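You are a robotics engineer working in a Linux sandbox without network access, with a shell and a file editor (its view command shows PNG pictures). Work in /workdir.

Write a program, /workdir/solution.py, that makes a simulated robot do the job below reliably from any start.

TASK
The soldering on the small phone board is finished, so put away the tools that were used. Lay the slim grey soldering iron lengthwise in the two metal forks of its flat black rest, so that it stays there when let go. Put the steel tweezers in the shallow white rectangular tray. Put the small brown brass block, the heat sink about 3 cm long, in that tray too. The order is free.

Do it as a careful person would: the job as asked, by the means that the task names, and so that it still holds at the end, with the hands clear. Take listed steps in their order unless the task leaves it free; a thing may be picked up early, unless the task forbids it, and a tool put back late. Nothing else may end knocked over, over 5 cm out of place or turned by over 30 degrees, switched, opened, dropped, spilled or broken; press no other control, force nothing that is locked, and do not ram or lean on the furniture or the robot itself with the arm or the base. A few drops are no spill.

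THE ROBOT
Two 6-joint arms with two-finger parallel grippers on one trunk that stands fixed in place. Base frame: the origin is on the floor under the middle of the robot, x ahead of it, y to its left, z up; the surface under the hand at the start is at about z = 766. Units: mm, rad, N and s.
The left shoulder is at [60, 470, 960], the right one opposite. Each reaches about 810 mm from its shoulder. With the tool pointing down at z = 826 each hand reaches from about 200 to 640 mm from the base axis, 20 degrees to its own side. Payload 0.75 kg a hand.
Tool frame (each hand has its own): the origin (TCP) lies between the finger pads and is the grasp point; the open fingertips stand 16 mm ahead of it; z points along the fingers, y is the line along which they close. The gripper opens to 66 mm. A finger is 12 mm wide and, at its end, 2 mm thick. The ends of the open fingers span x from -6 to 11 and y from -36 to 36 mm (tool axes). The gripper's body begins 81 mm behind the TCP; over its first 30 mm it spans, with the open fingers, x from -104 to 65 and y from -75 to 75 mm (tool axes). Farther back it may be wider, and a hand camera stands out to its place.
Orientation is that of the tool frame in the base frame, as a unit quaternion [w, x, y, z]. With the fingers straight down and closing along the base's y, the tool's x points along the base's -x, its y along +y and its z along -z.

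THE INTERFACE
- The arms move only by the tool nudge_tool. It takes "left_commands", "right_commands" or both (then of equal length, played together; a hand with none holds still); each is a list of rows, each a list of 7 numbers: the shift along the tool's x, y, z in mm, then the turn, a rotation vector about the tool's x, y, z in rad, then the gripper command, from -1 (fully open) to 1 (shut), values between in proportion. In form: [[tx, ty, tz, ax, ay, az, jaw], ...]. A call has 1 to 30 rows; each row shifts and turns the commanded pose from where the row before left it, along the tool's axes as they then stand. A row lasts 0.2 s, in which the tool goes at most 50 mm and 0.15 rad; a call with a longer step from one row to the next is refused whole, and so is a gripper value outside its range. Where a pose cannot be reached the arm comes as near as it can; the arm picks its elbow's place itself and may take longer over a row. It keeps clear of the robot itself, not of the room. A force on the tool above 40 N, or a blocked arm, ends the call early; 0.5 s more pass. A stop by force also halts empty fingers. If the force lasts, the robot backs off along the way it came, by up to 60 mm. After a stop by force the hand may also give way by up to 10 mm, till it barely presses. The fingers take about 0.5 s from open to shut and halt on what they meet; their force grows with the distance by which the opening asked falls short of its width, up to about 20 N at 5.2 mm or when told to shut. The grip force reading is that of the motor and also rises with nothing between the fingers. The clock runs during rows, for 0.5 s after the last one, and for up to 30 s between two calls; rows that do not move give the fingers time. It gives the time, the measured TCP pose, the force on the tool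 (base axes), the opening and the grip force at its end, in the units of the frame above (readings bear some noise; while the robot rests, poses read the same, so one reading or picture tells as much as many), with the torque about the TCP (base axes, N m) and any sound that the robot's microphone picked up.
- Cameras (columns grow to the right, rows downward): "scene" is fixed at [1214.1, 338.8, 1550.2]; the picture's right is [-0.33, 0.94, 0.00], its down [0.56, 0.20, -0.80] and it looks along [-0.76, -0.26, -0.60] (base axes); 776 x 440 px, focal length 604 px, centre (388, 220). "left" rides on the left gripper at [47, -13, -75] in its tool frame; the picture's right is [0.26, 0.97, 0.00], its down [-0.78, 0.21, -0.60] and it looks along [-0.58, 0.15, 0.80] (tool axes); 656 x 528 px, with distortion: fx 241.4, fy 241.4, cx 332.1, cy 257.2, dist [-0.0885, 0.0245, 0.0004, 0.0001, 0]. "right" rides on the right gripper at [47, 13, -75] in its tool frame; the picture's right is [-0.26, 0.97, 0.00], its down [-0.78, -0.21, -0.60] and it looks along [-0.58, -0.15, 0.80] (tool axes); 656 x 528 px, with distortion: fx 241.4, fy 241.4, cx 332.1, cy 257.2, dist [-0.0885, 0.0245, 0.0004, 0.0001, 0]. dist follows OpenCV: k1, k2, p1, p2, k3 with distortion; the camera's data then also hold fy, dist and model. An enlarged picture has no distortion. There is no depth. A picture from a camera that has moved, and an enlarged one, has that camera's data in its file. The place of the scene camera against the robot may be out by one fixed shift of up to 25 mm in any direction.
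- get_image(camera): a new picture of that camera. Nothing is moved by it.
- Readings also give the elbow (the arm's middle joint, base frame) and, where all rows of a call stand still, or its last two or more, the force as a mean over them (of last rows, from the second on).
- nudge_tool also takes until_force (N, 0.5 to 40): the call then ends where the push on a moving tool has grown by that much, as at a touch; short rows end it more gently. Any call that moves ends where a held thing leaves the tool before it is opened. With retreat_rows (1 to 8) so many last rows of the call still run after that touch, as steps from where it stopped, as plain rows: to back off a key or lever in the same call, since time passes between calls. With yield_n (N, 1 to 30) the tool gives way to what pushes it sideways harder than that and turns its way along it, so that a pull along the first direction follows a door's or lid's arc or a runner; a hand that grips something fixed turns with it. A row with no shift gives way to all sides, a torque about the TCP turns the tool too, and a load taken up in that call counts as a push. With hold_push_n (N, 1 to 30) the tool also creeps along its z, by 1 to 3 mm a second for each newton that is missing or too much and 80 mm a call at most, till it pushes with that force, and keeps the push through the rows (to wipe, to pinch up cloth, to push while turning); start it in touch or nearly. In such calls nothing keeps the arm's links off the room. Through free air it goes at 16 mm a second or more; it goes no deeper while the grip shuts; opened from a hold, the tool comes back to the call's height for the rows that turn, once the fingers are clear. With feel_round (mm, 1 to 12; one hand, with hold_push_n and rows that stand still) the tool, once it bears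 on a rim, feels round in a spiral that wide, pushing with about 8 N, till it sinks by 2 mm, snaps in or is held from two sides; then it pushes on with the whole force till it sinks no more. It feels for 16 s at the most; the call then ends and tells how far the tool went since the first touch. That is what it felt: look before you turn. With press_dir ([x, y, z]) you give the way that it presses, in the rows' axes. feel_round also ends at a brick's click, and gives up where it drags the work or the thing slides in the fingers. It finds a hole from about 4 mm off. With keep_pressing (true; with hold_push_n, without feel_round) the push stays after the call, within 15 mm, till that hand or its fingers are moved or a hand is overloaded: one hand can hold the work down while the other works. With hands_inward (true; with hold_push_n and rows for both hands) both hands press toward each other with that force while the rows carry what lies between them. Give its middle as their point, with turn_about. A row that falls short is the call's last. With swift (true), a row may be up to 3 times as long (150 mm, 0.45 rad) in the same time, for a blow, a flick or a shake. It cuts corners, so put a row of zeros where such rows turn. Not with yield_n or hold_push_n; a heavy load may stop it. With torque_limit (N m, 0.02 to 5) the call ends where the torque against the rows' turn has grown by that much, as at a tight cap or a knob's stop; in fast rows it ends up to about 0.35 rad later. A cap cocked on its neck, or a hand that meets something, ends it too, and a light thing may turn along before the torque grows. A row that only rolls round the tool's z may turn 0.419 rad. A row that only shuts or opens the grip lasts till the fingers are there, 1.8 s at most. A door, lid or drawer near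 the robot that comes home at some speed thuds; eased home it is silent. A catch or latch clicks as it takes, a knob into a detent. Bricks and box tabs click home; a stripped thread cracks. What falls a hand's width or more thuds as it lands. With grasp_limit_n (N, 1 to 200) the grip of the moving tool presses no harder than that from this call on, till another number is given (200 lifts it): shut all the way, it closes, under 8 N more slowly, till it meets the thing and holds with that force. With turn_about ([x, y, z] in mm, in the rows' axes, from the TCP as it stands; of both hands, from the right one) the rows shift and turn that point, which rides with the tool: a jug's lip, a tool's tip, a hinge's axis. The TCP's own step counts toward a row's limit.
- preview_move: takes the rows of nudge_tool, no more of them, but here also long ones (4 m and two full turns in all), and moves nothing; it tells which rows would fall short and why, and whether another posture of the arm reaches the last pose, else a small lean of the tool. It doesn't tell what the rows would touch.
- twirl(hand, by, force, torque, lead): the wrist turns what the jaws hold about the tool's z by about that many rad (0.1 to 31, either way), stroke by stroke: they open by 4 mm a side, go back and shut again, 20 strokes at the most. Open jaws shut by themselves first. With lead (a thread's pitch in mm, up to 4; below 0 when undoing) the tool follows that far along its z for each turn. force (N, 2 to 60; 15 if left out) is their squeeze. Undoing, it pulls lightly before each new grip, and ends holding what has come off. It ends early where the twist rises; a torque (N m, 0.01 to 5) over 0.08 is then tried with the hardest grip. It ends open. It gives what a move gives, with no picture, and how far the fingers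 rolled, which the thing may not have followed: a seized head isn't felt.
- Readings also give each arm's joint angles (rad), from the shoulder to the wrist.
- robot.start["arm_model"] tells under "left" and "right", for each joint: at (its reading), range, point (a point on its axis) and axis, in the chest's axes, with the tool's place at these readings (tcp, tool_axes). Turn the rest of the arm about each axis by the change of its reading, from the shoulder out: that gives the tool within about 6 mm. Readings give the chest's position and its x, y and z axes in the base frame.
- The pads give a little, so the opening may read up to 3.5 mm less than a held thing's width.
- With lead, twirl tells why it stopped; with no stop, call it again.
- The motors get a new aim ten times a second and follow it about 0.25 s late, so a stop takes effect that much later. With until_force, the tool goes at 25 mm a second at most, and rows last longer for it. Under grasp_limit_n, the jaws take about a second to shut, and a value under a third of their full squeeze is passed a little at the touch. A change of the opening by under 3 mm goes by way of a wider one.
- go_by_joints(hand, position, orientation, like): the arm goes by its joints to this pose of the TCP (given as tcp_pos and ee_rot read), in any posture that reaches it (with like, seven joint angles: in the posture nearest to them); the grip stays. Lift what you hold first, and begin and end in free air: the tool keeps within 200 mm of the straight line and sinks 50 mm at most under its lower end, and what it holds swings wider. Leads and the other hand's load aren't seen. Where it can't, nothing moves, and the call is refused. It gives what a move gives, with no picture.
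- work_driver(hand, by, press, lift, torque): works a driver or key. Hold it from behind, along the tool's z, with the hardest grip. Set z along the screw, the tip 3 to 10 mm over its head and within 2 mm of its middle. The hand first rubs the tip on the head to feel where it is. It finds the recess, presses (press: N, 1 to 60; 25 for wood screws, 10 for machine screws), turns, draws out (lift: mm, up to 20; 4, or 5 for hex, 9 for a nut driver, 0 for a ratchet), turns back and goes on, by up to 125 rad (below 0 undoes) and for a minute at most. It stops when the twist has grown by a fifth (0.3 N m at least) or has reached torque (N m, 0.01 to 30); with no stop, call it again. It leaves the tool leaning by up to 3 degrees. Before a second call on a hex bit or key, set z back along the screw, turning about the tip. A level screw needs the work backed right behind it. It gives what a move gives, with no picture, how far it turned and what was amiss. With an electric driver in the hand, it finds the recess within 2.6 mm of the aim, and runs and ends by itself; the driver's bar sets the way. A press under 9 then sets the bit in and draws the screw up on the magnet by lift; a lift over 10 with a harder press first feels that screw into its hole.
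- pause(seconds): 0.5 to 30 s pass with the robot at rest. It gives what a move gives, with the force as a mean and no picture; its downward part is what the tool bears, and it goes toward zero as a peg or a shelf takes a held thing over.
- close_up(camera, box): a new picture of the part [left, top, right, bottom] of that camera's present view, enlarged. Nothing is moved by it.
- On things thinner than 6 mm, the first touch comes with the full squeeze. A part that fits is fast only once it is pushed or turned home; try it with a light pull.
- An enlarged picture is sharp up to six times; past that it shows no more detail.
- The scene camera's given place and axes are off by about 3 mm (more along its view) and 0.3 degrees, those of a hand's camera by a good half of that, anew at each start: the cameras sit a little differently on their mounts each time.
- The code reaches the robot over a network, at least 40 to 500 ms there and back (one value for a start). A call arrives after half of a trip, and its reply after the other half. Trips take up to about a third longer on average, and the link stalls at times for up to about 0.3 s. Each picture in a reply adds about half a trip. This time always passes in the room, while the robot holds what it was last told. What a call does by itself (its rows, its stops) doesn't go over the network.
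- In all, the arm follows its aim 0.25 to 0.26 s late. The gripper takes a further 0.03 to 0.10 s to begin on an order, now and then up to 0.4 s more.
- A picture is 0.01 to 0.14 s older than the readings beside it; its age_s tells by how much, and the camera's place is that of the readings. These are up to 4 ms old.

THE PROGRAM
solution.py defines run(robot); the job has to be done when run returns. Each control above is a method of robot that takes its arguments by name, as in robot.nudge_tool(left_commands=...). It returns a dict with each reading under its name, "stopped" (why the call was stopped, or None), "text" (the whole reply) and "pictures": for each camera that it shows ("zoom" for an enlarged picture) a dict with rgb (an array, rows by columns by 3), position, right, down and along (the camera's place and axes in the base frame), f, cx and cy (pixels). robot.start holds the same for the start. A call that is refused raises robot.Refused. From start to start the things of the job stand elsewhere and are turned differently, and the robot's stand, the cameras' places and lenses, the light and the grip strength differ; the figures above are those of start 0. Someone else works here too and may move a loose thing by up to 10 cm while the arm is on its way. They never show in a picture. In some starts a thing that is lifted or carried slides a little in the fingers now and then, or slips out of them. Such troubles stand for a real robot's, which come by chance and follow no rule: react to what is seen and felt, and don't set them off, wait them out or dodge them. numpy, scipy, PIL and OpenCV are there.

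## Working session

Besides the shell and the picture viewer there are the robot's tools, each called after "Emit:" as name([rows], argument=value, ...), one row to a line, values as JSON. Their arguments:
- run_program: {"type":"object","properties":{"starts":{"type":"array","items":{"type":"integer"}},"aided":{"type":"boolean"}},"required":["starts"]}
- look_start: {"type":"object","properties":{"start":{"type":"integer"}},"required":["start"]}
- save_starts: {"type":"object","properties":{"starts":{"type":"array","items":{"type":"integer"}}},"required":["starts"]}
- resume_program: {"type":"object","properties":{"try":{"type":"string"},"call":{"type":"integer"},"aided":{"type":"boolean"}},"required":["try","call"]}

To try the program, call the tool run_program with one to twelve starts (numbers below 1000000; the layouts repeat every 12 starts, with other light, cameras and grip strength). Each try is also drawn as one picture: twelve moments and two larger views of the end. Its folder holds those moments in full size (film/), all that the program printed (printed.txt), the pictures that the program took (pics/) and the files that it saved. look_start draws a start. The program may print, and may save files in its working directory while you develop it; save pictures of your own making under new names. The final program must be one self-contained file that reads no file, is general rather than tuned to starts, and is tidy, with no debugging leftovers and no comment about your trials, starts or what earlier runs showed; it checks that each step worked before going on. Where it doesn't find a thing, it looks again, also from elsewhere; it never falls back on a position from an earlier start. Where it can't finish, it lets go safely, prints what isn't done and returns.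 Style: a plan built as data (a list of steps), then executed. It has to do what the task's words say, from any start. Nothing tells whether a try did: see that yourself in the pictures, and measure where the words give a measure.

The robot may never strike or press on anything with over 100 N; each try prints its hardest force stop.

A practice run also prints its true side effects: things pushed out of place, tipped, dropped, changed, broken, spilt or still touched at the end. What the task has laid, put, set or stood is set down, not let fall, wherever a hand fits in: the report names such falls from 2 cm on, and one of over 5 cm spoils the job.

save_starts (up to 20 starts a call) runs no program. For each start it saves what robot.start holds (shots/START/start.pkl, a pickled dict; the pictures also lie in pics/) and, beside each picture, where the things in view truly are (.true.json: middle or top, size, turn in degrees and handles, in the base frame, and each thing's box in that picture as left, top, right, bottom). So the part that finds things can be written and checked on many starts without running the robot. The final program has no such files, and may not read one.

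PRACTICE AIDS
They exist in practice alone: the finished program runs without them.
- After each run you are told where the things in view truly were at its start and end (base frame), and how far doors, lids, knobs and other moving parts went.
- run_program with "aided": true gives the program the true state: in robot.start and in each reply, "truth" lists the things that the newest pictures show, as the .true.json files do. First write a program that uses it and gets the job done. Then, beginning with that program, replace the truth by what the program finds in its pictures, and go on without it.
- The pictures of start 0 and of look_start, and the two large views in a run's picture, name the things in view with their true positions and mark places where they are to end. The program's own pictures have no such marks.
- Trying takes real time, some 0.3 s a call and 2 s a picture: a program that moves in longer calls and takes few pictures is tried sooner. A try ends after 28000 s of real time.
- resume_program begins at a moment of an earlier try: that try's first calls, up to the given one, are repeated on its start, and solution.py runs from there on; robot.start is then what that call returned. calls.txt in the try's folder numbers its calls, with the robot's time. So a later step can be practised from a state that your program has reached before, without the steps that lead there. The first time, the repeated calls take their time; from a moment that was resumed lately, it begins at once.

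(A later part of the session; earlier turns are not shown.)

```bash
cd /workdir && cat src/30_shapes.py src/40_find.py
```

```text
# ---------------------------------------------------------------- shapes
# A shape is a function of the eye's place that gives points on its visible edges, and their directions.
# Each thing's x runs along its length, toward the tips of the iron and of the tweezers.

def along(segments, spacing=2.0):
    points, directions = [], []
    for a, b in np.asarray(segments, float):
        count = max(2, round(norm(b - a) / spacing))
        points.append(a + (b - a) * (np.arange(count)[:, None] + 0.5) / count)
        directions.append(np.tile(unit(b - a), (count, 1)))
    return np.vstack(points), np.vstack(directions)


def hidden(points, eye, boxes):
    """Which points lie behind one of the boxes, each given by its lowest and its highest corner."""
    ray = eye - points + 1e-9
    covered = np.zeros(len(points), bool)
    for low, high in np.asarray(boxes, float):
        a, b = (low + 0.05 - points) / ray, (high - 0.05 - points) / ray
        covered |= np.maximum(np.minimum(a, b).max(1), 0) < np.maximum(a, b).min(1)
    return covered


def gaps(points, boxes):
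    """How far each point is from the nearest box; below 0 inside it."""
    low, high = np.transpose(boxes, (1, 0, 2))
    return np.maximum(low - points[:, None], points[:, None] - high).max(-1).min(-1)


def box_edges(box):
    corners = lattice(*zip(*box))
    return [(a, b) for a in corners for b in corners if (a != b).sum() == 1 and (a <= b).all()]


def solid(boxes, segments, spacing=2.0):
    points, directions = along(segments, spacing)

    def shape(eye):
        shown = ~hidden(points, eye, boxes)
        return points[shown], directions[shown]

    return shape


def ring(corners):
    return np.stack([corners, np.roll(corners, -1, 0)], 1)


BLOCK_SIDES, BLOCK_HALF = ring([(-11.6, 9.4, 0), (-11.5, -9.3, 0), (11.4, -7.5, 0), (13.0, 7.4, 0)]), 4.5


def block_shape(eye):
    facing = np.cross(BLOCK_SIDES[:, 1] - BLOCK_SIDES[:, 0], eye - BLOCK_SIDES[:, 0])[:, 2] < 0
    top = np.copysign(BLOCK_HALF, eye[2]) * UP
    posts = BLOCK_SIDES[facing != np.roll(facing, 1), :1] * 0.96 + [top, -top]
    return along(np.vstack([BLOCK_SIDES + top, BLOCK_SIDES[facing] - top, posts]), 1.5)


TRAY_INSIDE, TRAY_FLOOR, TRAY_RIM = np.array([58.0, 38.0]), 2.0, 12.0
TRAY_BOXES = [((-60, -40, 0), (60, 40, 2)), ((-60, -40, 0), (-58, 40, 12)), ((58, -40, 0), (60, 40, 12)),
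              ((-60, -40, 0), (60, -38, 12)), ((-60, 38, 0), (60, 40, 12))]
tray_shape = solid(TRAY_BOXES, [*box_edges(((-60, -40, 0), (60, 40, 12))),
                                *ring([(58, 38, 12), (-58, 38, 12), (-58, -38, 12), (58, -38, 12)])])

FORK_SEATS, FORK_GAP, PRONG = np.array([(-56.0, 0, 16.5), (27.0, 0, 20.5)]), 11.5, 16.0
REST_BOXES = [((-85, -34.7, -6), (85, 34.7, 0))] + [
    ((x - 3, y0, z0), (x + 3, y1, z1)) for x, _, z in FORK_SEATS
    for y0, y1, z0, z1 in ((-20, 20, 0, z), (-20, -FORK_GAP, z, z + PRONG), (FORK_GAP, 20, z, z + PRONG))]
rest_shape = solid(REST_BOXES, [edge for box in REST_BOXES for edge in box_edges(box)])

IRON_PROFILE = np.array([(-97, 3), (-63, 5.4), (-58, 6.3), (3.5, 6.8), (12, 7.3), (30, 6.8), (41, 8.2), (46, 8.2),
                         (50, 2.6), (78, 2.6), (95, 0.3)])
IRON_RINGS = lattice((-63.0, 3.5, 50.0, 78.0), np.linspace(-1, 1, 11))


def iron_radius(x):
    return np.interp(x, *IRON_PROFILE.T)


def iron_shape(eye):
    distance, facing = norm(eye[1:]), bearing(eye[1:])

    def surface(x, angle):
        return np.stack([x, iron_radius(x) * np.cos(facing + angle), iron_radius(x) * np.sin(facing + angle)], -1)

    x = np.tile(np.r_[-94:46:2.0, 52:92:2.0], 2)
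    rim = np.arccos(np.minimum(iron_radius(x) / distance, 1)) * np.repeat([1, -1], len(x) // 2)
    joint, angle = IRON_RINGS.T
    points = np.vstack([surface(x, rim), surface(joint, angle)])
    return points, unit(np.vstack([surface(x + 0.5, rim), surface(joint, angle + 0.05)]) - points)


TWEEZERS_PROFILE = np.array([(-60, 4), (-42, 4.6), (-20, 5), (0, 5), (20, 4.2), (40, 2.5), (60, 0.6)])
LEAF, SPREAD = 1.4, 0.095


def tweezers_leaves(spread):
    """The outer top edges of the two leaves, which stand on edge."""
    x, z = TWEEZERS_PROFILE.T
    return [np.c_[x, side * (LEAF + spread * np.maximum(x - x[1], 0)), z] for side in (1, -1)]


def tweezers_shape(eye, spread=SPREAD):
    near, far = tweezers_leaves(spread)
    lines = [near, far]
    if abs(eye[1]) > 0.3 * abs(eye[2]):
        lines.append(near * (1, 1, -1))
    if spread and abs(eye[1]) < 3 * abs(eye[2]):
        lines += [near[2:] - LEAF * EY, far[2:] + LEAF * EY]
    sides = along([pair for line in lines for pair in zip(line, line[1:])])
    ends = along([(near[0], far[0]), (near[-1], near[-1] - LEAF * EY), (far[-1], far[-1] + LEAF * EY)], 0.3)
    return [np.vstack(part) * np.copysign(1, [1, eye[1], eye[2]]) for part in zip(sides, ends)]


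def shut_tweezers_shape(eye):
    return tweezers_shape(eye, 0)


# The gripper, in the tool frame.
WIDE = 66.0
PAD = np.array([3.6, 0.0, 12.5])
TIP_CORNERS = np.array([(-1.25, 0, 16), (8.5, 0, 16)])
BODY = [lattice((-30, 30), (-76, 76), (-135, -70)), lattice((-104, 0), (-35, 35), (-150, -81)),
        lattice((0, 66), (-35, 35), (-150, -72)), lattice((-45, 45), (-45, 45), (-260, -120))]


def fingers_shape(opening):
    """The outline of the fingertips as their own hand's camera sees it."""
    lines = np.array([TIP_CORNERS, ((-1.25, 0, 16), (-4.85, 0, -4)), ((8.5, 1.2, 16), (14.5, 3.8, -4))])
    lines = lines + opening / 2 * EY
    return solid([], np.vstack([lines, lines * (1, -1, 1)]), 1.0)


def finger_parts(opening, own_camera):
    """Convex point sets that hold what the gripper hides from its own camera, or from another."""
    tip = lattice((-2.5, 9.5), (-0.7, 2), (17,))
    knee = lattice((-13, 26), (-0.7, 10), (-36,))
    root = np.vstack([lattice((-16, 32), (-1, 14), (-34, -52)),
                      lattice((-200 if own_camera else -30, 28), (-3, 30), (-72,))])
    parts = [(np.vstack(part) + opening / 2 * EY) * (1, side, 1)
             for side in (1, -1) for part in ((tip, knee), (knee, root))]
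    return parts if own_camera else parts + BODY


# ---------------------------------------------------------------- kinds of things

def tone(rgb):
    """Log brightness, redness and blueness of white-balanced colours."""
    logs = np.log(rgb + 0.03)
    return np.stack([logs.mean(-1), logs[..., 0] - logs[..., 1], logs[..., 2] - logs[..., 1]], -1)


class Paint(namedtuple("Paint", "tone tolerance")):
    def likeness(self, tones):
        return 1 / (1 + norm((tones - self.tone) / self.tolerance) ** 4)


SLATE = Paint((-0.62, -0.08, 0.21), (0.45, 0.11, 0.11))
BLACK = Paint((-1.15, -0.02, 0.06), (0.45, 0.1, 0.13))
BRASS = Paint((-0.75, 0.05, -0.29), (0.55, 0.14, 0.17))
WHITE = Paint((-0.05, -0.02, 0.01), (0.35, 0.1, 0.12))
STEEL = Paint((-0.6, 0.0, -0.12), (0.8, 0.2, 0.3))

# A place to grip a thing, in its frame; the fingertips go down by depth past the point.
Hold = namedtuple("Hold", "point across width depth cost")


class Kind:
    """What is known of a thing beforehand.

    paints: its colours, each with points that show it.  stances: the ways in which it may lie on level ground.
    sure: the support that nothing else on a bench gives to its shape.  boxes: what it hides other things behind.
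    holds: where to grip it.  gripped: its shape in the fingers.
    """

    def __init__(self, name, shape, paints, stances, sure, boxes=(), holds=(), gripped=None, rolls=False):
        self.name, self.shape, self.paints, self.stances, self.sure = name, shape, paints, stances, sure
        self.boxes, self.holds, self.gripped, self.rolls = boxes, holds, gripped or shape, rolls
        self.points = np.vstack([shape(eye)[0] for eye in lattice((0,), (-900, 1, 900), (-900, 1, 900))
                                 if norm(eye) > 9])
        self.radius = norm(self.points).max()


def on_side(height, axis, pitch=0.0):
    return Pose(height * UP, turn(pitch * EY) @ turn(np.pi / 2 * axis))


TRAY = Kind("tray", tray_shape, [(WHITE, lattice(range(-45, 46, 15), (-24, 0, 24), (2,)))],
            [level(0, 0, -2)], 0.6, TRAY_BOXES)
REST = Kind("iron rest", rest_shape, [(BLACK, lattice((-76, -35, -15, 5, 58, 76), (-26, 0, 26), (0,)))],
            [level(0, 0, 14)], 0.56, REST_BOXES)
IRON = Kind("soldering iron", iron_shape,
            [(SLATE, lattice(range(-56, 0, 6), (0,), (0,))), (BLACK, lattice(range(10, 45, 6), (0,), (0,)))],
            [level(0, 0, 7)], 0.63, rolls=True,
            holds=[Hold((x, 0, 0), EY, 13.2, 5.0, abs(x) / 40) for x in (-47, -14, -4, 20)])
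TWEEZERS = Kind("tweezers", tweezers_shape, [(STEEL, lattice(range(-58, -35, 3), (0,), (3,)))],
                [level(0, 0, 5), on_side(5.4, EX, -SPREAD)], 0.67, gripped=shut_tweezers_shape,
                holds=[Hold((x, 0, 0), across, 11.0, 2.0, abs(x) / 15) for x in (-10, 0, 9) for across in (EY, UP)])
BLOCK = Kind("heat sink", block_shape, [(BRASS, lattice((-8, -3, 3, 8), (-4, 0, 4), (4,)))],
             [level(0, 0, BLOCK_HALF), on_side(8.5, EX)], 0.59,
             holds=[Hold((0, 0, 0), across, width, 2.0, 0.0) for across, width in ((EY, 17.5), (EX, 24.5), (UP, 9.0))])


# ---------------------------------------------------------------- finding things in pictures

Fit = namedtuple("Fit", "pose support scale")


def fit(shape, pose, views, freedom, reach=3.0, axes=None, screens=(), stretch=1e-6):
    """Fit a shape to the views' edges; the support, from 0 to 1, is how much of it they show.

    freedom: how far it is expected to stray along and about the axes, which are its own unless given.
    screens: things, as kind and pose, that may hide it.  stretch: how far its scale may stray.
    """
    def outline(view):
        points, directions = shape(pose.inverse()(view.pose.p))
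        shown = view.sees(pose(points))
        for kind, place in screens:
            shown &= ~hidden(place.inverse()(pose(points) + UP), place.inverse()(view.pose.p), kind.boxes[1:])
        return view, points[shown], directions[shown]

    first, scale, support = pose, 1.0, 0.0
    frame = np.eye(7)
    frame[:3, :3] = frame[3:6, 3:6] = pose.R if axes is None else axes
    stiffness = frame / np.r_[freedom, stretch] ** 2 @ frame.T
    for turn_number, width in enumerate(np.r_[np.geomspace(reach, 0.5, 12), 0.5, 0.5]):
        if turn_number % 7 == 0:
            outlines = sorted((found for found in map(outline, views) if len(found[1]) > 8),
                              key=lambda found: found[0].pixel(pose.p) / len(found[1]))[:6]
        normal, pull = stiffness, stiffness @ np.r_[first - pose, 1 - scale]
        answers = [np.zeros(10)]
        for view, points, directions in outlines:
            points = pose(points * scale)
            answer, offset, across, usable = view.probe(points, directions @ pose.R.T, width)
            arm = points - pose.p
            slope = np.c_[across, np.cross(arm, across), (arm * across).sum(1)]
            weight = answer * usable / (width ** 2 + view.pixel(points) ** 2) / 3
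            normal, pull = normal + slope.T * weight @ slope, pull + slope.T @ (weight * offset)
            answers.append(answer[usable])
        step = np.linalg.solve(normal, pull)
        pose, scale, support = pose.moved(step), scale + step[6], np.concatenate(answers).mean()
    return Fit(pose, support, scale)


def best(fits):
    return max(fits, key=lambda found: found.support)


def colouring(kind, pose, views):
    """How well, from 0 to 1, the views show the thing's colours at this pose."""
    shares = []
    for paint, points in kind.paints:
        samples = [(view.sample(view.rgb, pose(points)[None]), view.white) for view in views]
        likeness = np.concatenate([paint.likeness(tone(rgb[seen] / white)) for (rgb, seen), white in samples])
        shares.append(likeness.sum() / (len(likeness) + 1))
    return np.mean(shares)


class TopView:
    """What one camera shows of the bench, laid out from above: its colours, and its edges by direction."""

    HEIGHT, CELL, DIRECTIONS, MARGIN = MAT + 9, 2, 12, 56

    def __init__(self, views):
        picture, valid = overhead(views, 1.0, self.HEIGHT)
        valid = cv2.erode(valid.astype(np.uint8), np.ones((5, 5)))
        self.eye, self.tones = views[0].pose.p, tone(picture[::self.CELL, ::self.CELL])
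        dx, dy = (cv2.Sobel(np.log(picture + 0.12), -1, *order, scale=1 / 8) for order in ((0, 1), (1, 0)))
        self.edges = []
        for angle in np.arange(self.DIRECTIONS) * np.pi / self.DIRECTIONS:
            c, s = float(np.cos(angle)), float(np.sin(angle))
            strength = np.maximum(norm(dx * s - dy * c) - 1.5 * norm(dx * c + dy * s), 0) * valid
            edge = cv2.dilate(strength ** 2 / (strength ** 2 + 0.04 ** 2), np.ones((3, 3)))
            edge -= 0.7 * cv2.blur(edge, (21, 21))
            self.edges.append(np.pad(edge[::self.CELL, ::self.CELL], self.MARGIN))

    def candidates(self, kind, stance, count):
        """The likeliest poses of a thing, each with its score."""
        rows, columns = self.tones.shape[:2]

        def mean(layers, points):
            cells = (points[:, :2] / self.CELL).round().astype(int) + self.MARGIN
            return sum(layer[i:i + rows, j:j + columns] for layer, (i, j) in zip(layers, cells)) / len(cells)

        points, directions = kind.shape(stance.inverse()(1e4 * UP))
        some = slice(None, None, 1 + len(points) // 90)
        colours = [(np.pad(paint.likeness(self.tones).astype(np.float32), self.MARGIN), spots)
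                   for paint, spots in kind.paints]
        top, yaws = np.zeros((rows, columns), np.float32), np.zeros((rows, columns))
        for yaw in np.arange(0, 2 * np.pi, 2.5 / kind.radius):
            rotation = turn(yaw * UP) @ stance.R
            bins = (bearing(rotation @ directions[some].T) * self.DIRECTIONS / np.pi).round().astype(int)
            outline = mean([self.edges[k % self.DIRECTIONS] for k in bins], points[some] @ rotation.T)
            colour = sum(mean([layer] * len(spots), spots @ rotation.T) for layer, spots in colours) / len(colours)
            score = (outline + 0.1) * (colour + 0.3)
            yaws[score > top], top = yaw, np.maximum(top, score)
        peaks = np.argwhere(top >= np.maximum(cv2.dilate(top, np.ones((9, 9))), 0.03))
        peaks = sorted(map(tuple, peaks), key=lambda cell: -top[cell])[:count]
        rise = (MAT + stance(points)[:, 2].mean() - self.HEIGHT) / (self.eye[2] - self.HEIGHT)
        spots = [np.multiply(cell, self.CELL) + AREA[::2] for cell in peaks]
        return [(top[cell], level(*(spot + rise * (self.eye[:2] - spot)), MAT, yaws[cell]) @ stance)
                for cell, spot in zip(peaks, spots)]


def refit(kind, pose, views, screens=(), reach=4.0):
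    freedom = (9, 9, 6, 1e-3 if kind.rolls else 0.08, 0.1, 0.15)
    return fit(kind.shape, pose, views, freedom, reach, screens=screens)


def drawn(kind, pose, eye, lengths):
    """The pose that looks the same from the eye, with the thing's two ends nearer to it by so much."""
    ends = pose(np.outer((-kind.radius, kind.radius), EX))
    ends += unit(eye - ends) * np.reshape(lengths, (-1, 1))
    return Pose(ends.mean(0), turn(np.cross(pose.R[:, 0], unit(ends[1] - ends[0]))) @ pose.R)


def polish(kind, found, views, screens=()):
    """Try the poses that a fit is easily mistaken for: end for end, shifted lengthwise, and at other depths."""
    def better(poses):
        return best([found] + [refit(kind, pose, views, screens, 3.0) for pose in poses])

    found = better(found.pose @ level(x * kind.radius, 0, 0, np.pi) for x in (-0.3, 0, 0.3))
    eyes = sorted((view.pose.p for view in views), key=lambda eye: norm(eye - found.pose.p))
    for eye, share in ((eyes[0], 0.1), (eyes[-1], 0.22), (eyes[-1], 0.1), (eyes[0], 0.22)):
        found = better(pose @ level(x * kind.radius, 0, 0) for pose in (found.pose, found.pose.levelled())
                       for x in (-0.12, -0.04, 0.04, 0.12))
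        found = better(drawn(kind, found.pose, eye, lengths * share * kind.radius)
                       for lengths in lattice((-1, 0, 1), (-1, 0, 1)))
        if found.support > kind.sure + 0.03:
            break
    return found


def detect(kind, tops, views, screens=(), last=None, slack=0.14):
    """Search the whole bench for a thing, favouring the pose in which it was last seen. Gives its pose, or None."""
    def nearness(pose):
        return np.interp(norm(pose.p - last.p), (120, 400), (1.0, 0.8)) if last else 1.0

    def worth(found):
        """The support, less for wrong colours, for edges that belong to other things, and for coarse pictures."""
        points = found.pose(kind.points)
        borrowed = sum((gaps(place.inverse()(points), other.boxes[1:]) < 3).mean() for other, place in screens)
        pixel = min((view.pixel(found.pose.p) for view in views if view.sees(points).mean() > 0.5), default=3)
        factors = np.array([0.4 + colouring(kind, found.pose, views), 1.1 - borrowed / 2, 1.3 - pixel / 3])
        return found.support * factors.clip(0, 1).prod() * nearness(found.pose)

    def guesses():
        batches = []
        for stance in kind.stances:
            options = [(score * nearness(pose), pose, top.eye) for top in tops
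                       for score, pose in top.candidates(kind, stance, 6)]
            options.sort(key=lambda option: -option[0])
            batches.append(options[:8])
            for batch in (options[:8], options[8:20]):
                yield [pose for _, pose, _ in batch]
        for length, batch in product((10, -8, 23, 36), batches):
            yield [drawn(kind, pose, eye, length) for _, pose, eye in batch]

    most, chosen = 0.0, None
    for poses in filter(None, chain([last and [last]], guesses())):
        found = max((refit(kind, pose, views, screens) for pose in poses), key=worth)
        LOG("  rough", kind.name, worth(found), found.pose)  #DEV
        if worth(found) > max(0.3, most - 0.08):
            found = polish(kind, found, views, screens)
        if worth(found) > most:
            most, chosen = worth(found), found.pose
        if most > kind.sure:
            break
    LOG("detect", kind.name, most, chosen)  #DEV
    return chosen if most > kind.sure - slack else None
```

```bash
cd /workdir && cat src/50_arm.py src/55_plan.py
```

```text
# ---------------------------------------------------------------- the arms

def pointing(yaw, lean=0.0, roll=0.0):
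    """Tool axes with the fingers down and the camera looking toward yaw; lean swings the fingers that way."""
    return turn(yaw * UP) @ turn(roll * EX) @ turn(-lean * EY) @ np.diag([-1.0, 1, -1])


Fix = namedtuple("Fix", "read camera covariance")


class Arm:
    """One arm, moved to poses of the bench frame in spite of its soft joints and its rough readings."""

    # How far the command must lead each joint to turn it backward, and forward, against friction and weight.
    LEADS = np.array([(-3, -28, -2, -4, -13, -4), (3, 15, 14, 4, -2, 4)]) / 1000
    # Expected errors of the readings: of the six joints, and the shift and the turn of the bench frame.
    DOUBTS = np.r_[np.array([0.7, 0.7, 0.9, 2.2, 2.2, 2.6]) * DEG, 18, 18, 5, 0.01, 0.01, 0.01]

    def __init__(self, robot, name):
        self.robot, self.name, self.side = robot, name, 1 if name == "left" else -1
        model = robot.start["arm_model"][name]
        joints = np.vstack([np.array(model["point"])[[1, 3, 5]], model["tcp"]]) + robot.start["chest position"]
        self.shoulder, self.links = joints[0], norm(np.diff(joints, axis=0))
        self.note(robot.start)
        self.command, self.jaw = self.read, -1.0
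        self.mount = self.read.inverse() @ View(robot.start["pictures"][name]).pose
        self.leads, self.fixes, self.offset = self.LEADS.copy(), [], np.zeros(6)
        self.load, self.grip = None, None           # the kind of thing held, and its pose in the tool frame
        self.gap = 0.0                              # the opening with which it was gripped

    def note(self, reply):
        w, *v = reply[self.name + "_ee_rot"]
        self.read = Pose(np.array(reply[self.name + "_tcp_pos"], float), turn(unit(v) * 2 * np.arctan2(norm(v), w)))
        self.opening = reply[self.name + "_opening"]

    def calibrate(self, views):
        """Find how the camera sits to the fingertips, from its views of them, which are posed in the tool frame."""
        fingers = best(fit(fingers_shape(self.opening), level(x, y, 0), views, (2, 2, 2, 0.002, 0.002, 0.002), 2.0)
                       for x, y in lattice((-2, 0, 2), (-2, 0, 2)))
        LOG("mount", self.name, fingers.pose.p, fingers.support)  #DEV
        self.mount = fingers.pose.inverse() @ self.mount

    def wrist(self, tool):
        return tool.p - self.links[2] * tool.R[:, 2]

    def joints(self, tool):
        """The joints' angles, axes and points for a tool pose, with the elbow up."""
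        upper, lower, _ = self.links
        wrist, fingers = self.wrist(tool), tool.R[:, 2]
        span = norm(wrist - self.shoulder)
        ahead, side, _ = turn(bearing(wrist - self.shoulder) * UP).T
        rise = np.arccos(np.clip((upper ** 2 + span ** 2 - lower ** 2) / (2 * upper * span), -1, 1))
        elbow = self.shoulder + turn(-rise * side) @ (wrist - self.shoulder) * upper / span
        forearm = unit(wrist - elbow)
        hinge = unit(np.cross(forearm, fingers))
        axes = np.array([UP, side, side, forearm, hinge, fingers])
        before = np.array([EX, UP, elbow - self.shoulder, side, forearm, hinge])
        after = np.array([ahead, elbow - self.shoulder, forearm, hinge, fingers, tool.R[:, 1]])
        angles = np.arctan2((np.cross(before, after) * axes).sum(1), (before * after).sum(1))
        return angles, axes, np.array([self.shoulder, self.shoulder, elbow, wrist, wrist, wrist])

    def parts(self):
        """Convex point sets that hold the gripper and the forearm."""
        tool, cube = self.tool, lattice(*[(-32, 32)] * 3)
        forearm = np.vstack([joint + cube for joint in self.joints(tool)[2][2:4]])
        return [tool(part) for part in finger_parts(self.opening, False)] + [forearm]

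    def strain(self, tool):
        """How awkward a pose, as it would be read, is for the arm: 0 when easy, infinite when out of the question."""
        angles = self.joints(tool)[0]
        span = norm(self.wrist(tool) - self.shoulder)
        if span > 592 or angles[1] > 1.39 or not 0.15 < angles[4] < 2.1 or abs(angles[5]) > 2.85:
            return np.inf
        return (max(0, span - 515) / 25) ** 2 + (max(0, 0.6 - angles[4]) / 0.2) ** 2 + (angles[5] / 2.4) ** 4

    def error(self, read):
        """What must be added to a read pose to get the true one, as the located pictures, the near ones most, tell."""
        def basis(pose):
            _, axes, points = self.joints(pose)
            axes, points = np.vstack([axes, np.eye(3)]), np.vstack([points, np.tile([450, 0, MAT], (3, 1))])
            turns = np.hstack([np.cross(axes, pose.p - points), axes]).T
            return np.hstack([turns[:, :6], np.eye(6, 3), turns[:, 6:]])

        normal, pull = np.diag(self.DOUBTS ** -2), np.zeros(12)
        for fix in self.fixes:
            tool = fix.camera @ self.mount.inverse()
            lever = np.eye(6)
            lever[:3, 3:] = np.cross(np.eye(3), tool.p - fix.camera.p).T
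            away = norm((read - fix.read) * np.repeat([1, 100], 3))
            unmodelled = np.diag(np.repeat([0.15, 0.001], 3) * (1 + away / 25)) ** 2
            slope = basis(fix.read)
            weighted = slope.T @ np.linalg.inv(lever @ fix.covariance @ lever.T + unmodelled)
            normal, pull = normal + weighted @ slope, pull + weighted @ (tool - fix.read)
        return basis(read) @ np.linalg.solve(normal, pull)

    @property
    def tool(self):
        return self.read.moved(self.error(self.read))

    def reading(self, tool):
        """What the arm will read when the tool is at this pose."""
        return tool.moved(-self.error(tool.moved(-self.error(tool))))

    def led(self, pose, leads):
        """The command whose joints lead those of the pose by so much."""
        _, axes, points = self.joints(pose)
        for point, vector in zip(points[::-1], (axes * leads[:, None])[::-1]):
            pose = pose.swung(point, vector)
        return pose

    def send(self, commands, jaws=None):
        """Play the commanded poses, a row each. Gives whether they ran to their end."""
        rows, before = [], (self.command, self.jaw)
        for k, pose in enumerate(commands):
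            step = self.command.inverse() @ pose
            self.command, self.jaw = pose, self.jaw if jaws is None else jaws[k]
            rows.append([float(value) for value in (*step.p, *turn_vector(step.R), self.jaw)])
            if len(rows) == 30 or k == len(commands) - 1:
                try:
                    reply = self.robot.nudge_tool(**{self.name + "_commands": rows})
                except self.robot.Refused as refusal:
                    self.command, self.jaw = before
                    raise Setback(str(refusal)) from refusal
                before = self.command, self.jaw
                self.note(reply)
                if reply["stopped"] or "out of reach" in reply["text"]:
                    LOG("STOP", reply["stopped"], reply["text"][reply["text"].find("chest axes"):])  #DEV
                    self.command = self.read
                    return False
                rows = []
        return True

    def path(self, aim, pace):
        """Poses from here to the aim, in a straight line, turning the way that the wrist can."""
        start = self.read

        def heading(pose):
            outward = bearing(pose.p - self.shoulder)
            return outward + wrap(bearing(pose.R[:, 1]) - np.pi / 2 - outward)

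        spin = (heading(aim) - heading(start)) * UP
        tilt = turn_vector(turn(-spin) @ aim.R @ start.R.T)
        length = max(norm(aim.p - start.p), 280 * (norm(spin) + norm(tilt)))
        shares = (1 - np.cos(np.linspace(0, np.pi, 3 + int(np.pi / 2 * length / pace)))) / 2
        return [Pose(start.p + s * (aim.p - start.p), turn(s * spin) @ turn(s * tilt) @ start.R) for s in shares]

    def stroke(self, aim, pace):
        """Go to a read pose once, each joint led by its friction, and learn from where the joints come to rest."""
        path = self.path(aim, pace)
        angles = np.array([self.joints(pose)[0] for pose in path])
        steps = np.diff(angles, axis=0)
        ways = np.sign(steps) * (abs(steps).sum(0) > [0.0005, 0.0006, 0.001, 0.002, 0.002, 0.003])
        middle, half = self.leads.mean(0), np.diff(self.leads, axis=0)[0] / 2
        commands = [self.led(pose, middle + half * way) for pose, way in zip(path, [ways[0] * 0.8, *ways])]
        if not self.send(commands + [commands[-1], self.led(aim, middle)]):
            return False
        short = angles[-1] - self.joints(self.read)[0]
        self.leads = np.clip(self.leads + 0.8 * short * (ways[-1] == [[-1], [1]]),
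                             self.LEADS - 0.016, self.LEADS + 0.016)
        LOG("  stroke", self.name, len(commands), ways[-1].astype(int), (short * 1000).round(1), "miss", (aim - self.read)[:3], quiet=1)  #DEV
        return True

    def move(self, tool, pace=28.0, within=6.0, strokes=5):
        """Bring the tool to a pose of the bench frame. pace: the longest step, in mm a row."""
        aim, stops = self.reading(tool), 0
        span = self.wrist(aim) - self.shoulder
        excess = max(0, norm(span) - self.links[:2].sum() + 8)
        if excess > 25:
            raise Setback(f"the {self.name} arm does not reach")
        aim = Pose(aim.p - unit(span) * excess, aim.R)
        for _ in range(strokes):
            stops += not self.stroke(aim, pace)
            if self.load and self.opening < self.gap / 2:
                self.load = None
                raise Setback("it slipped out of the fingers")
            miss = norm((aim - self.read) * np.repeat([1, 60], 3))
            if miss < within or stops > 2:
                break
        if miss > within + 12:
            raise Setback(f"the {self.name} arm was held up")

    def open(self, opening, rows=1):
        jaws = np.linspace(1 - 2 * self.opening / WIDE, 1 - 2 * opening / WIDE, rows + 1).clip(-1, 1)
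        self.send([self.command] * (rows + 2), [*jaws[1:], jaws[-1], jaws[-1]])

    def travel(self, goal):
        """Take the empty hand to a pose, over all that stands on the mat."""
        tool = self.tool
        if tool.p[2] < MAT + 85:
            self.move(tool.raised(MAT + 95 - tool.p[2]), 20)
        self.move(goal.raised(max(0, MAT + 95 - goal.p[2])), 38)

    def park(self):
        """Draw the empty hand back. It first leaves the bench's side: upward at the start, later inward."""
        tool, home = self.tool, Pose(np.array([250.0, 230 * self.side, 1060]), pointing(0))
        if norm(tool.p - home.p) > 30:
            outward = self.side * tool.p[1] - 150
            if outward > 0 and self.fixes:
                self.travel(Pose(tool.p - min(outward, 60) * self.side * EY, tool.R))
            elif outward > 0 and tool.p[2] < home.p[2]:
                self.move(tool.raised(home.p[2] - tool.p[2]))
            self.travel(home)
        if self.opening < WIDE - 1:
            self.open(WIDE)


# ---------------------------------------------------------------- where to grip, and where to set down

Grasp = namedtuple("Grasp", "arm hold tool")           # tool: the tool's pose in the thing's frame
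OPEN_BY, RELEASE_BY = 13.0, 8.0                        # how much wider than the thing the fingers come and go


def finger_points(opening):
    points = np.array([(x, opening / 2 + y, z) for z in (16, 12, 7, 0, -10, -22) for y in (0, 3.3 - 0.13 * z)
                       for x in np.linspace(-4.1 + 0.18 * z, 13.3 - 0.3 * z, 5)])
    return np.vstack([points, points * (1, -1, 1)])


def distance(points, kind, pose):
    """How near the points come to a thing; below 0 where they are inside one of its boxes."""
    points = pose.inverse()(points)
    return gaps(points, kind.boxes).min() if kind.boxes else norm(points[:, None] - kind.points[::9]).min() - 1.5


def footprints(points):
    """A search tree of where these points are, as seen from above."""
    return KDTree(np.vstack([points[:, :2], (9999, 9999)]))


def crowding(room):
    """The cost of leaving the fingers only so much room."""
    return 0.3 * max(0, 6 - room) ** 2 if room > -0.5 else np.inf


def posture(arm, tool, fence):
    """The cost of a tool pose: for the arm's strain, for leaning, and for a gripper's body that comes low,
    or near the fence, which is the y beyond which tall things stand."""
    body = tool(np.vstack(BODY))
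    headroom, leeway = body[:, 2].min() - MAT, fence - body[:, 1].max()
    if headroom < 24 or leeway < 0:
        return np.inf
    lean = np.arccos(np.clip(-tool.R[2, 2], -1, 1))
    return (arm.strain(tool.moved(-arm.offset)) + (lean / 0.3) ** 2 + (max(0, 55 - headroom) / 15) ** 2
            + (max(0, 25 - leeway) / 12) ** 2)


def ways_to_grip(kind, pose):
    """Tool poses that put the pads on a thing, each with its cost and its hold."""
    leans = np.arange(-20, 26 if kind.rolls else 46, 5) * DEG
    skews = np.array([0, -7, 7, -14, 14]) * DEG
    for hold, side, lean, skew in product(kind.holds, (1, -1), leans, skews):
        across, point = side * pose.R @ hold.across, pose(hold.point)
        if abs(across[2]) < 0.6:
            yaw = bearing(across) - np.pi / 2 + (0 if kind.rolls else skew)
            axes = pointing(yaw, lean)
            tool = Pose(point - axes @ PAD, axes)
            tool = tool.raised(point[2] - hold.depth - tool(TIP_CORNERS)[:, 2].min())
            if kind.rolls:
                tool = tool.swung(point, skew * pose.R[:, 0]).raised(6 * abs(skew))
            yield hold.cost + abs(skew) * (6 if kind.rolls else 20), hold, tool


def seat_in_forks():
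    """The iron's pose in the rest's frame: its barrel in the low fork, its steel shaft in the high one."""
    shaft = 56.0
    return level(*(FORK_SEATS[1] + (-shaft, 0, iron_radius(shaft))))


def berths_in_forks(pose, outline, others):
    """Poses in the rest's frame for the iron, each with its cost."""
    return [(0.0, seat_in_forks() @ Pose(0 * UP, turn(roll * DEG * EX))) for roll in range(-40, 41, 4)]


def lies_in_forks(kind, pose):
    """Whether the iron, at this pose in the rest's frame, lies on the seats of both forks."""
    if pose.R[0, 0] < 0.95 or abs(pose.R[2, 0]) > 2.2 * DEG:
        return False
    spots = (FORK_SEATS[:, 0] - pose.p[0]) / pose.R[0, 0]
    off = pose(np.outer(spots, EX)) - FORK_SEATS - np.outer(iron_radius(spots), UP)
    return 48 < spots[1] < 75 and (abs(off) < (1, FORK_GAP + 1, 4)).all()


def berths_in_tray(pose, outline, others):
    """Poses in the tray's frame for a thing that now has this one, each with a cost for the lack of room round it."""
    flat = pose.levelled().R
    outline = outline @ flat.T
    height = TRAY_FLOOR - outline[:, 2].min()
    outline = outline[outline[:, 2] + height < TRAY_RIM + 3, :2].astype(np.float32)
    outline = along(ring(cv2.convexHull(outline)[:, 0]), 3.0)[0]
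    taken = footprints(others)
    berths = []
    for yaw in wrap(np.arange(0, 2 * np.pi, 3 / norm(outline).max())):
        points = outline @ turn(yaw * UP)[:2, :2].T
        low, high = -TRAY_INSIDE - points.min(0), TRAY_INSIDE - points.max(0)
        if (low < high).all():
            spots = lattice(np.linspace(low[0], high[0], 24), np.linspace(low[1], high[1], 15))
            room = np.minimum(np.minimum(spots - low, high - spots).min(1),
                              taken.query(spots[:, None] + points)[0].min(1) - 1.5)
            for half in np.split(np.arange(len(spots)), 2):
                k = half[room[half].argmax()]
                if room[k] > 0:
                    berths.append((30 / (1 + room[k]) + 0.4 * abs(yaw),
                                   level(*spots[k], height, yaw) @ Pose(0 * UP, flat)))
    return berths


def lies_in_tray(kind, pose):
    """Whether a thing, at this pose in the tray's frame, lies on the floor within the walls."""
    points = pose(kind.points)
    return (abs(points[:, :2]) < TRAY_INSIDE + 3.5).all() and pose.p[2] < TRAY_RIM - 1
```

```bash
cd /workdir && cat src/60_work.py
```

```text
# ---------------------------------------------------------------- looking

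class Eyes:
    """Takes the pictures and keeps track of where the things are."""

    STATIONS = {"left": ((380, 140, 950, 0), (500, 130, 940, 15)), "right": ((360, -70, 950, 0), (440, -70, 940, 15))}
    SEEN = 0.4                                          # the least support with which a thing counts as seen

    def __init__(self, robot, arms):
        self.robot, self.arms = robot, arms
        self.scene = View(robot.start["pictures"]["scene"])
        self.bench, self.views, self.tops = None, [], []
        self.places, self.lost = {}, {}                 # the things' poses, and where missing ones were last seen

    def close_up(self, camera, whole, box):
        return CloseUp(self.robot.close_up(camera=camera, box=[float(v) for v in box])["pictures"]["zoom"], whole)

    def scene_part(self, corner, zoom):
        size = np.array(self.scene.rgb.shape[1::-1])
        corner = np.clip(corner, 0, size - size / zoom)
        view = self.close_up("scene", self.scene, [*corner, *(corner + size / zoom)])
        for arm in self.arms:
            for part in arm.parts():
                view.hide(part)
        return view

    def scene_tiles(self):
        size = np.array(self.scene.rgb.shape[1::-1])
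        corners = self.scene.project(lattice((280, 720), (-230, 340), (MAT,))).clip(0, size)
        spans = zip(corners.min(0), corners.max(0), size / 3)
        return [self.scene_part(corner, 3) for corner in
                lattice(*(np.linspace(a, b - tile, int((b - a - 5) / (tile - 4)) + 1) for a, b, tile in spans))]

    def scene_around(self, points):
        size, at = np.array(self.scene.rgb.shape[1::-1]), self.scene.project(points)
        zoom = np.clip((size / (np.ptp(at, axis=0) + 24)).min(), 1, 5)
        return self.scene_part((at.min(0) + at.max(0) - size / zoom) / 2, zoom)

    def hand_views(self, arm, enlarged=False):
        """What a hand's camera shows, posed by the arm's readings, with the fingers left out."""
        tool = arm.tool
        views = [View(self.robot.get_image(camera=arm.name)["pictures"][arm.name])]
        views[0].pose = tool @ arm.mount
        if enlarged:
            height, width = views[0].rgb.shape[:2]
            views.append(self.close_up(arm.name, views[0], [width / 4, 0, width * 3 / 4, height / 2]))
        return views

    @staticmethod
    def mask(arm, views):
        for view, part in product(views, finger_parts(arm.opening, True)):
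            view.hide((view.pose @ arm.mount.inverse())(part))

    def locate(self, arm, view):
        """Locate a hand's view on the map, and let the arm learn from it."""
        covariance = self.bench.locate(view, 7)
        if covariance is None:
            covariance = self.bench.locate(view, 25)
        LOG("  locate", arm.name, arm.read.p, None if covariance is None else ((view.pose @ arm.mount.inverse() - arm.tool) * [1, 1, 1, 57, 57, 57], np.sqrt(np.diag(covariance))[:3]), quiet=1)  #DEV
        if covariance is not None:
            arm.fixes.append(Fix(arm.read, view.pose, covariance))
        view.pose = arm.tool @ arm.mount

    def survey(self, shift=(0, 0, 0)):
        """Picture the whole bench: with the scene camera while the arms are out of its way, then from both hands."""
        for arm in self.arms:
            arm.park()
        tiles, shots = self.scene_tiles(), []
        for arm in self.arms:
            for *place, lean in self.STATIONS[arm.name]:
                arm.move(Pose(np.add(place, shift), pointing(0, lean * DEG)))
                shots.append((arm, arm.read, self.hand_views(arm, enlarged=True)))
            arm.park()
        if self.bench is None:
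            self.calibrate(shots)
        for arm, _, views in shots:
            self.mask(arm, views)
        self.views = tiles + [view for *_, views in shots for view in views]
        if self.bench is None:
            self.draw_map(tiles, [views[0] for *_, views in shots])
        for arm, read, (view, _) in shots:
            covariance = self.bench.locate(view, 7)
            LOG("  survey", arm.name, read.p, None if covariance is None else ((view.pose @ arm.mount.inverse() - read) * [1, 1, 1, 57, 57, 57], np.sqrt(np.diag(covariance))[:3]), quiet=1)  #DEV
            if covariance is not None:
                arm.fixes.append(Fix(read, view.pose, covariance))
                arm.offset = arm.error(read)
        self.tops = [TopView(tiles)] + [TopView(views) for *_, views in shots]
        for kind in list(self.places):
            with suppress(Moved):
                self.confirm(kind, self.views, doubt=2.0)
        SAVE("survey", (self.views, len(tiles)))  #DEV

    def calibrate(self, shots):
        for arm, _, (view, _) in shots:
            view.pose = arm.mount
        for arm in self.arms:
            arm.calibrate([view for owner, _, views in shots if owner is arm for view in views])
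        for arm, read, (view, _) in shots:
            view.pose = read @ arm.mount

    def draw_map(self, tiles, views):
        """Make the bench map. Its scale comes roughly from the hands' heights, then from things of known size."""
        def rescale(factor):
            scaled = bench.rescale(factor)
            for view in views:
                view.pose = scaled(view.pose)

        bench, heights = Bench(tiles), {view: view.pose.p[2] - MAT for view in views}
        located = [view for view in views if bench.locate(view, 35) is not None]
        if len(located) < 2:
            raise Setback("the hands' pictures do not match the scene camera's")
        bench.settle(located)
        located += [view for view in views if view not in located and bench.locate(view, 50) is not None]
        LOG("scale", len(located), np.array([heights[view] / (view.pose.p[2] - MAT) for view in located]) * 100)  #DEV
        rescale(np.mean([heights[view] / (view.pose.p[2] - MAT) for view in located]))
        tops, sizes = [TopView([view]) for view in located], []
        for kind in (TRAY, REST):
            if pose := detect(kind, tops, self.views):
                sizes.append(best(fit(kind.shape, pose, self.views, (9, 9, 6, 0.1, 0.1, 0.1), reach, stretch=0.015)
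                                  for reach in (1.0, 2.5)).scale)
        LOG("scale", sizes)  #DEV
        rescale(1 / np.mean(sizes or 1))
        self.bench = bench

    def screens(self, kind):
        return [(other, pose) for other, pose in self.places.items() if other.boxes and other is not kind]

    def find(self, kind):
        """Find a thing in the last survey, or else in new ones from other places."""
        for shift, slack in ((None, 0.05), ((25, 25, -25), 0.09), ((-35, -70, 0), 0.14)):
            if shift:
                self.survey(shift)
            pose = detect(kind, self.tops, self.views, self.screens(kind), self.lost.get(kind), slack)
            if pose:
                self.places[kind] = pose
                SHOW("find " + kind.name, [v for v in self.views if v.sees(pose.p[None])[0]][::2], kind.shape, pose)  #DEV
                return
        raise Setback(f"the {kind.name} is nowhere to be seen")

    def find_from(self, arm, kind):
        """Find a thing with the scene camera and this hand's, without moving the hand."""
        tiles, views = self.scene_tiles(), self.look(arm)[:1]
        pose = detect(kind, [TopView(tiles), TopView(views)], tiles + views, last=self.lost.get(kind))
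        if not pose:
            raise Setback(f"the {kind.name} is not to be seen from here")
        self.places[kind] = pose

    def clutter(self, kind):
        """Points near a thing where the survey shows neither it nor bare ground; none if the ground is motley."""
        pose, side = self.places[kind], np.arange(-40.0, 41)
        grid = (pose.p * (1, 1, 0) + lattice(side, side, (MAT + 1,))).reshape(len(side), -1, 3)
        bare = np.zeros(grid.shape[:2])
        for view in self.views:
            rgb, seen = view.sample(view.rgb, grid)
            if seen.mean() > 0.5:
                tones = tone(rgb / view.white)
                bare += seen * (Paint(np.median(tones[seen], 0), (1.2, 0.45, 0.25)).likeness(tones) - 0.35)
        apart = (abs(pose.inverse()(grid)) > abs(kind.points).max(0) + 3).any(-1)
        return grid[(bare < 0) & apart & ((bare < 0).mean() < 0.35)]

    def look(self, arm, *kinds):
        """A view from the hand, and one from the scene camera of the hand's load and of these things."""
        views = self.hand_views(arm)
        self.mask(arm, views)
        self.locate(arm, views[0])
        points = [self.places[kind](kind.points) for kind in kinds]
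        if arm.load:
            points.append((arm.tool @ arm.grip)(arm.load.points))
        return views + [self.scene_around(np.vstack(points))]

    def confirm(self, kind, views, doubt=1.0):
        """See that a thing is still about where it was, and measure its place anew."""
        freedom = np.array([2, 2, 1, 1e-3 if kind.rolls else 0.01, 0.01, 2 / kind.radius]) * doubt
        found = best(fit(kind.shape, self.places[kind], views, freedom, reach * doubt, screens=self.screens(kind))
                     for reach in (1.2, 2.5))
        LOG("confirm", kind.name, round(found.support, 2), (found.pose - self.places[kind]) * [1, 1, 1, 57, 57, 57], found.pose.p)  #DEV
        SHOW("confirm %s %.2f" % (kind.name, found.support), views, kind.shape, found.pose)  #DEV
        if found.support < self.SEEN:
            self.lost[kind] = self.places.pop(kind)
            raise Moved(f"the {kind.name} is not where it was")
        self.places[kind] = found.pose
        return found.pose

    def inspect(self, arm, views):
        """See that the hand still has its load, and measure how it sits in the fingers."""
        tool, kind = arm.tool, arm.load
        freedom = np.array([5, 0.7, 4, 0.01, 0.15, 3 / kind.radius])
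        slips = ((0, 0, 0, 0.25), (0, 0, 0, 1), (-6, 0, 0, 1), (6, 0, 0, 1), (0, 4, 0, 1), (0, 0, -0.15, 1),
                 (0, 0, 0.15, 1))
        fits = [fit(kind.gripped, tool @ arm.grip.moved(np.array([x, 0, z, 0, pitch, 0])), views, freedom * share,
                    2.5, tool.R, self.screens(kind)) for x, z, pitch, share in slips]
        found = best(fits) if best(fits).support > fits[0].support + 0.04 else fits[0]
        LOG("inspect", kind.name, [round(f.support, 2) for f in fits], (tool.inverse() @ found.pose - arm.grip) * [1, 1, 1, 57, 57, 57], found.pose.p, "opening", arm.opening)  #DEV
        SHOW("inspect %s %.2f" % (kind.name, found.support), views, kind.gripped, found.pose)  #DEV
        if found.support < 0.3:
            raise Setback("it is not to be seen in the fingers")
        arm.grip = tool.inverse() @ found.pose


# ---------------------------------------------------------------- the steps of a job

# A job: the thing, its home, the berths that it may take there, the test that it lies well,
# and how high above the mat it is carried.
Job = namedtuple("Job", "thing home berths lies_well height")


class Worker:
    """The steps that a job is made of. Each raises a Setback when it sees that it did not work."""

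    def __init__(self, robot):
        self.arms = [Arm(robot, "left"), Arm(robot, "right")]
        self.eyes = Eyes(robot, self.arms)
        self.places = self.eyes.places
        self.grasp = self.berth = None
        self.tried, self.fence = Counter(), np.inf

    def holds(self, job):
        return any(arm.load is job.thing for arm in self.arms)

    def knows(self, job):
        return job.thing in self.places and job.home in self.places

    def done(self, job):
        return self.knows(job) and job.lies_well(job.thing, self.places[job.home].inverse() @ self.places[job.thing])

    def berths(self, job, pose, outline):
        home = self.places[job.home].inverse()
        others = [(home @ place)(kind.points) for kind, place in self.places.items()
                  if kind.holds and kind is not job.thing]
        return job.berths(home @ pose, outline, np.vstack(others + [np.zeros((0, 3))]))

    def best_berth(self, job, berths, grasp):
        """The berth that suits this grasp best, with its cost."""
        home, fingers = self.places[job.home], grasp.tool(finger_points(grasp.hold.width + RELEASE_BY))
        least, chosen = np.inf, None
        for cost, berth in berths:
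            cost += posture(grasp.arm, home @ berth @ grasp.tool, self.fence)
            if cost < least:
                cost += crowding(distance((home @ berth)(fingers) + 4 * UP, job.home, home))
            if cost < least:
                least, chosen = cost, berth
        return least, chosen

    def look_round(self, job):
        self.eyes.survey()

    def find(self, job):
        for kind in (job.home, job.thing):
            if kind not in self.places:
                self.eyes.find(kind)
        if job.home is TRAY and self.fence == np.inf:
            self.fence = self.places[TRAY].p[1] + 120       # the hot-air wand rises just beyond the tray

    def choose_grasp(self, job):
        """Take the hand and the grip that are easiest both where the thing lies and where it is to go."""
        pose, options = self.places[job.thing], []
        others = [item for item in self.places.items() if item[0] is not job.thing]
        clutter = footprints(self.eyes.clutter(job.thing))
        for (cost, hold, tool), arm in product(ways_to_grip(job.thing, pose), self.arms):
            cost += posture(arm, tool, self.fence) + self.tried[job.thing, arm, hold.point, hold.width]
            if cost < np.inf:
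                fingers = tool(finger_points(hold.width + OPEN_BY)) + 2 * UP
                cost += crowding(min(distance(fingers, kind, place) for kind, place in others))
                cost += 0.4 * crowding(clutter.query(fingers[fingers[:, 2] < MAT + 14, :2])[0].min(initial=99))
                options.append((cost, Grasp(arm, hold, pose.inverse() @ tool)))
        berths = sorted(self.berths(job, pose, job.thing.points), key=lambda berth: berth[0])[:48]
        least, self.grasp = np.inf, None
        for cost, grasp in sorted(options, key=lambda option: option[0]):
            if cost < least:
                cost += self.best_berth(job, berths, grasp)[0]
            if cost < least:
                least, self.grasp = cost, grasp
        if self.grasp is None:
            raise Setback(f"no hand can bring it to the {job.home.name}")
        arm, hold, _ = self.grasp
        self.tried[job.thing, arm, hold.point, hold.width] += 1
        LOG("grasp", self.grasp.arm.name, self.grasp.hold, least, POSE(self.grasp.arm, pose @ self.grasp.tool))  #DEV

    def approach(self, job):
        """Bring the open fingers down round the thing, by stages, looking again at each."""
        arm, hold, tool = self.grasp
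        for other in set(self.arms) - {arm}:
            other.park()
        arm.travel((self.places[job.thing] @ tool).raised(70))
        arm.open(hold.width + OPEN_BY)
        for height, pace, within in ((40, 15, 3.0), (17, 8, 1.2), (4, 5, 1.0)):
            arm.move((self.places[job.thing] @ tool).raised(height), pace, within, strokes=4)
            self.eyes.confirm(job.thing, self.eyes.look(arm, job.thing))
        arm.move(self.places[job.thing] @ tool, 3, 0.8, strokes=3)

    def take(self, job):
        """Shut the fingers, lift the thing a little and see how it is held."""
        arm, hold, _ = self.grasp
        LOG("at grasp", arm.tool - self.places[job.thing] @ self.grasp.tool)  #DEV
        grip = arm.tool.inverse() @ self.places[job.thing]
        arm.open(0, rows=8)
        LOG("closed", arm.opening)  #DEV
        if not 0.5 < arm.opening < hold.width + 5:
            arm.open(hold.width + RELEASE_BY, rows=4)
            raise Setback("the fingers missed it")
        arm.load, arm.grip, arm.gap = job.thing, Pose(grip.p - grip(hold.point) * EY, grip.R), arm.opening
        arm.move(arm.tool.raised(14), 4, 4.0)
        self.eyes.inspect(arm, self.eyes.look(arm))

    def hover(self, job, *poses):
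        """Carry the thing, at its height, over each of these poses in turn."""
        arm = self.grasp.arm
        for pose in (arm.tool @ arm.grip, *poses):
            arm.move(pose.raised(max(0, MAT + job.height - pose.p[2])) @ arm.grip.inverse(), 16, 4.0)

    def follow(self, job):
        """Draw back with the thing in the hand, and look for where its home has gone."""
        self.hover(job, self.places[job.thing])
        self.eyes.find_from(self.grasp.arm, job.home)

    def carry(self, job):
        """Choose the berth for the thing as it is held, and bring it over that."""
        arm, hold, _ = self.grasp
        fingers = arm.grip.inverse()(finger_points(hold.width + RELEASE_BY))
        berths = self.berths(job, arm.tool @ arm.grip, np.vstack([job.thing.points, fingers]))
        cost, self.berth = self.best_berth(job, berths, Grasp(arm, hold, arm.grip.inverse()))
        if cost == np.inf:
            raise Setback("there is no room for it, held as it is")
        LOG("berth", cost, self.berth.p, bearing(self.berth.R[:, 0]) / DEG, POSE(arm, self.places[job.home] @ self.berth @ arm.grip.inverse()))  #DEV
        self.hover(job, self.places[job.home] @ self.berth)

    def set_down(self, job):
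        """Lower the thing into its berth by stages, looking before each at its home and at how it is held."""
        arm = self.grasp.arm
        for height, pace, strokes in ((20 if job.thing.rolls else 14, 6, 4), (4, 4, 3), (0, 3, 3)):
            views = self.eyes.look(arm, job.home)
            self.eyes.inspect(arm, views)
            goal = self.eyes.confirm(job.home, views) @ self.berth
            arm.move(goal.raised(height) @ arm.grip.inverse(), pace, 1.1, strokes)
        LOG("at berth", arm.tool @ arm.grip - goal)  #DEV
        if norm((arm.tool @ arm.grip).p - goal.p) > 5:
            raise Setback(f"it does not go down into the {job.home.name}")

    def let_go(self, job):
        arm, hold, _ = self.grasp
        place = arm.tool @ arm.grip
        arm.open(hold.width + RELEASE_BY, rows=8)
        LOG("opened", arm.opening, hold.width + RELEASE_BY)  #DEV
        if arm.opening < hold.width + RELEASE_BY - 3:
            arm.open(0, rows=4)
            raise Setback("the fingers have no room to open")
        self.places[job.thing], arm.load = place, None
        arm.move(arm.tool.raised(40), 7, 5.0)

    def put_back(self, job):
        """Set the thing down where it was taken from."""
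        arm, place = self.grasp.arm, self.places[job.thing]
        with suppress(Setback):
            self.hover(job, place)
        with suppress(Setback):
            for height, pace in ((5, 6), (0, 3)):
                if arm.load:
                    arm.move(place.raised(height) @ arm.grip.inverse(), pace, 1.5, strokes=3)
        if arm.load:
            self.let_go(job)

    def check(self, job):
        """See that the thing has stayed in its home."""
        self.judge(job, self.eyes.look(self.grasp.arm, job.home, job.thing))

    def review(self, job):
        """See, with the hands clear, that the thing is still in its home."""
        for arm in self.arms:
            arm.park()
        self.judge(job, [self.eyes.scene_around(self.places[job.home](job.home.points * 1.2))])

    def judge(self, job, views):
        self.eyes.confirm(job.home, views)
        self.eyes.confirm(job.thing, views, doubt=2.0)
        LOG("check", self.done(job), self.places[job.home].inverse() @ self.places[job.thing])  #DEV
        if not self.done(job):
            raise Setback(f"it does not lie well in the {job.home.name}")


# ---------------------------------------------------------------- the plan

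JOBS = [Job(IRON, REST, berths_in_forks, lies_in_forks, 70),
        Job(TWEEZERS, TRAY, berths_in_tray, lies_in_tray, 30),
        Job(BLOCK, TRAY, berths_in_tray, lies_in_tray, 38)]
FETCH = [Worker.choose_grasp, Worker.approach, Worker.take]
PLACE = [Worker.carry, Worker.set_down, Worker.let_go, Worker.check]
PATIENCE = 5                                            # setbacks after which a job is given up


def steps(jobs, actions):
    return [(action, job) for job in jobs for action in actions]


def make_plan(worker, jobs, setback):
    """The steps to take next, as a list of (action, job); none when the work is over."""
    held = [job for job in JOBS if worker.holds(job)]
    if held and held[0] in jobs and isinstance(setback, Moved):
        return steps(held, [Worker.follow, *PLACE, Worker.review])
    if setback or not all(map(worker.knows, jobs)):
        return steps(held, [Worker.put_back]) + steps(jobs[:1], [Worker.look_round]) + steps(jobs, [Worker.find])
    pending = [job for job in jobs if not worker.done(job)]
    return pending and steps(pending, FETCH + PLACE) + steps(jobs, [Worker.review])


def execute(worker, plan, setbacks):
    """Take the plan's steps. Gives the setback that ended it early, if any."""
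    for action, job in plan:
        try:
            LOG("STEP", action.__name__, job.thing.name)  #DEV
            action(worker, job)
        except Setback as setback:
            print(f"Setback with the {job.thing.name}, at {action.__name__}: {setback}")
            LOG("SETBACK", str(setback))  #DEV
            setbacks[job] += 1
            return setback
    return None


def run(robot):
    worker, setbacks, setback = Worker(robot), Counter(), None
    for _ in range(2 * PATIENCE * len(JOBS)):
        plan = make_plan(worker, [job for job in JOBS if setbacks[job] < PATIENCE], setback)
        if not plan:
            break
        setback = execute(worker, plan, setbacks)
    execute(worker, steps(filter(worker.holds, JOBS), [Worker.put_back]), setbacks)
    for arm in worker.arms:
        with suppress(Setback):
            if arm.load:
                arm.open(arm.gap + RELEASE_BY, rows=8)
            arm.park()
    for job in JOBS:
        print("Done:" if worker.done(job) else "NOT done:", f"the {job.thing.name} into the {job.home.name}")
```

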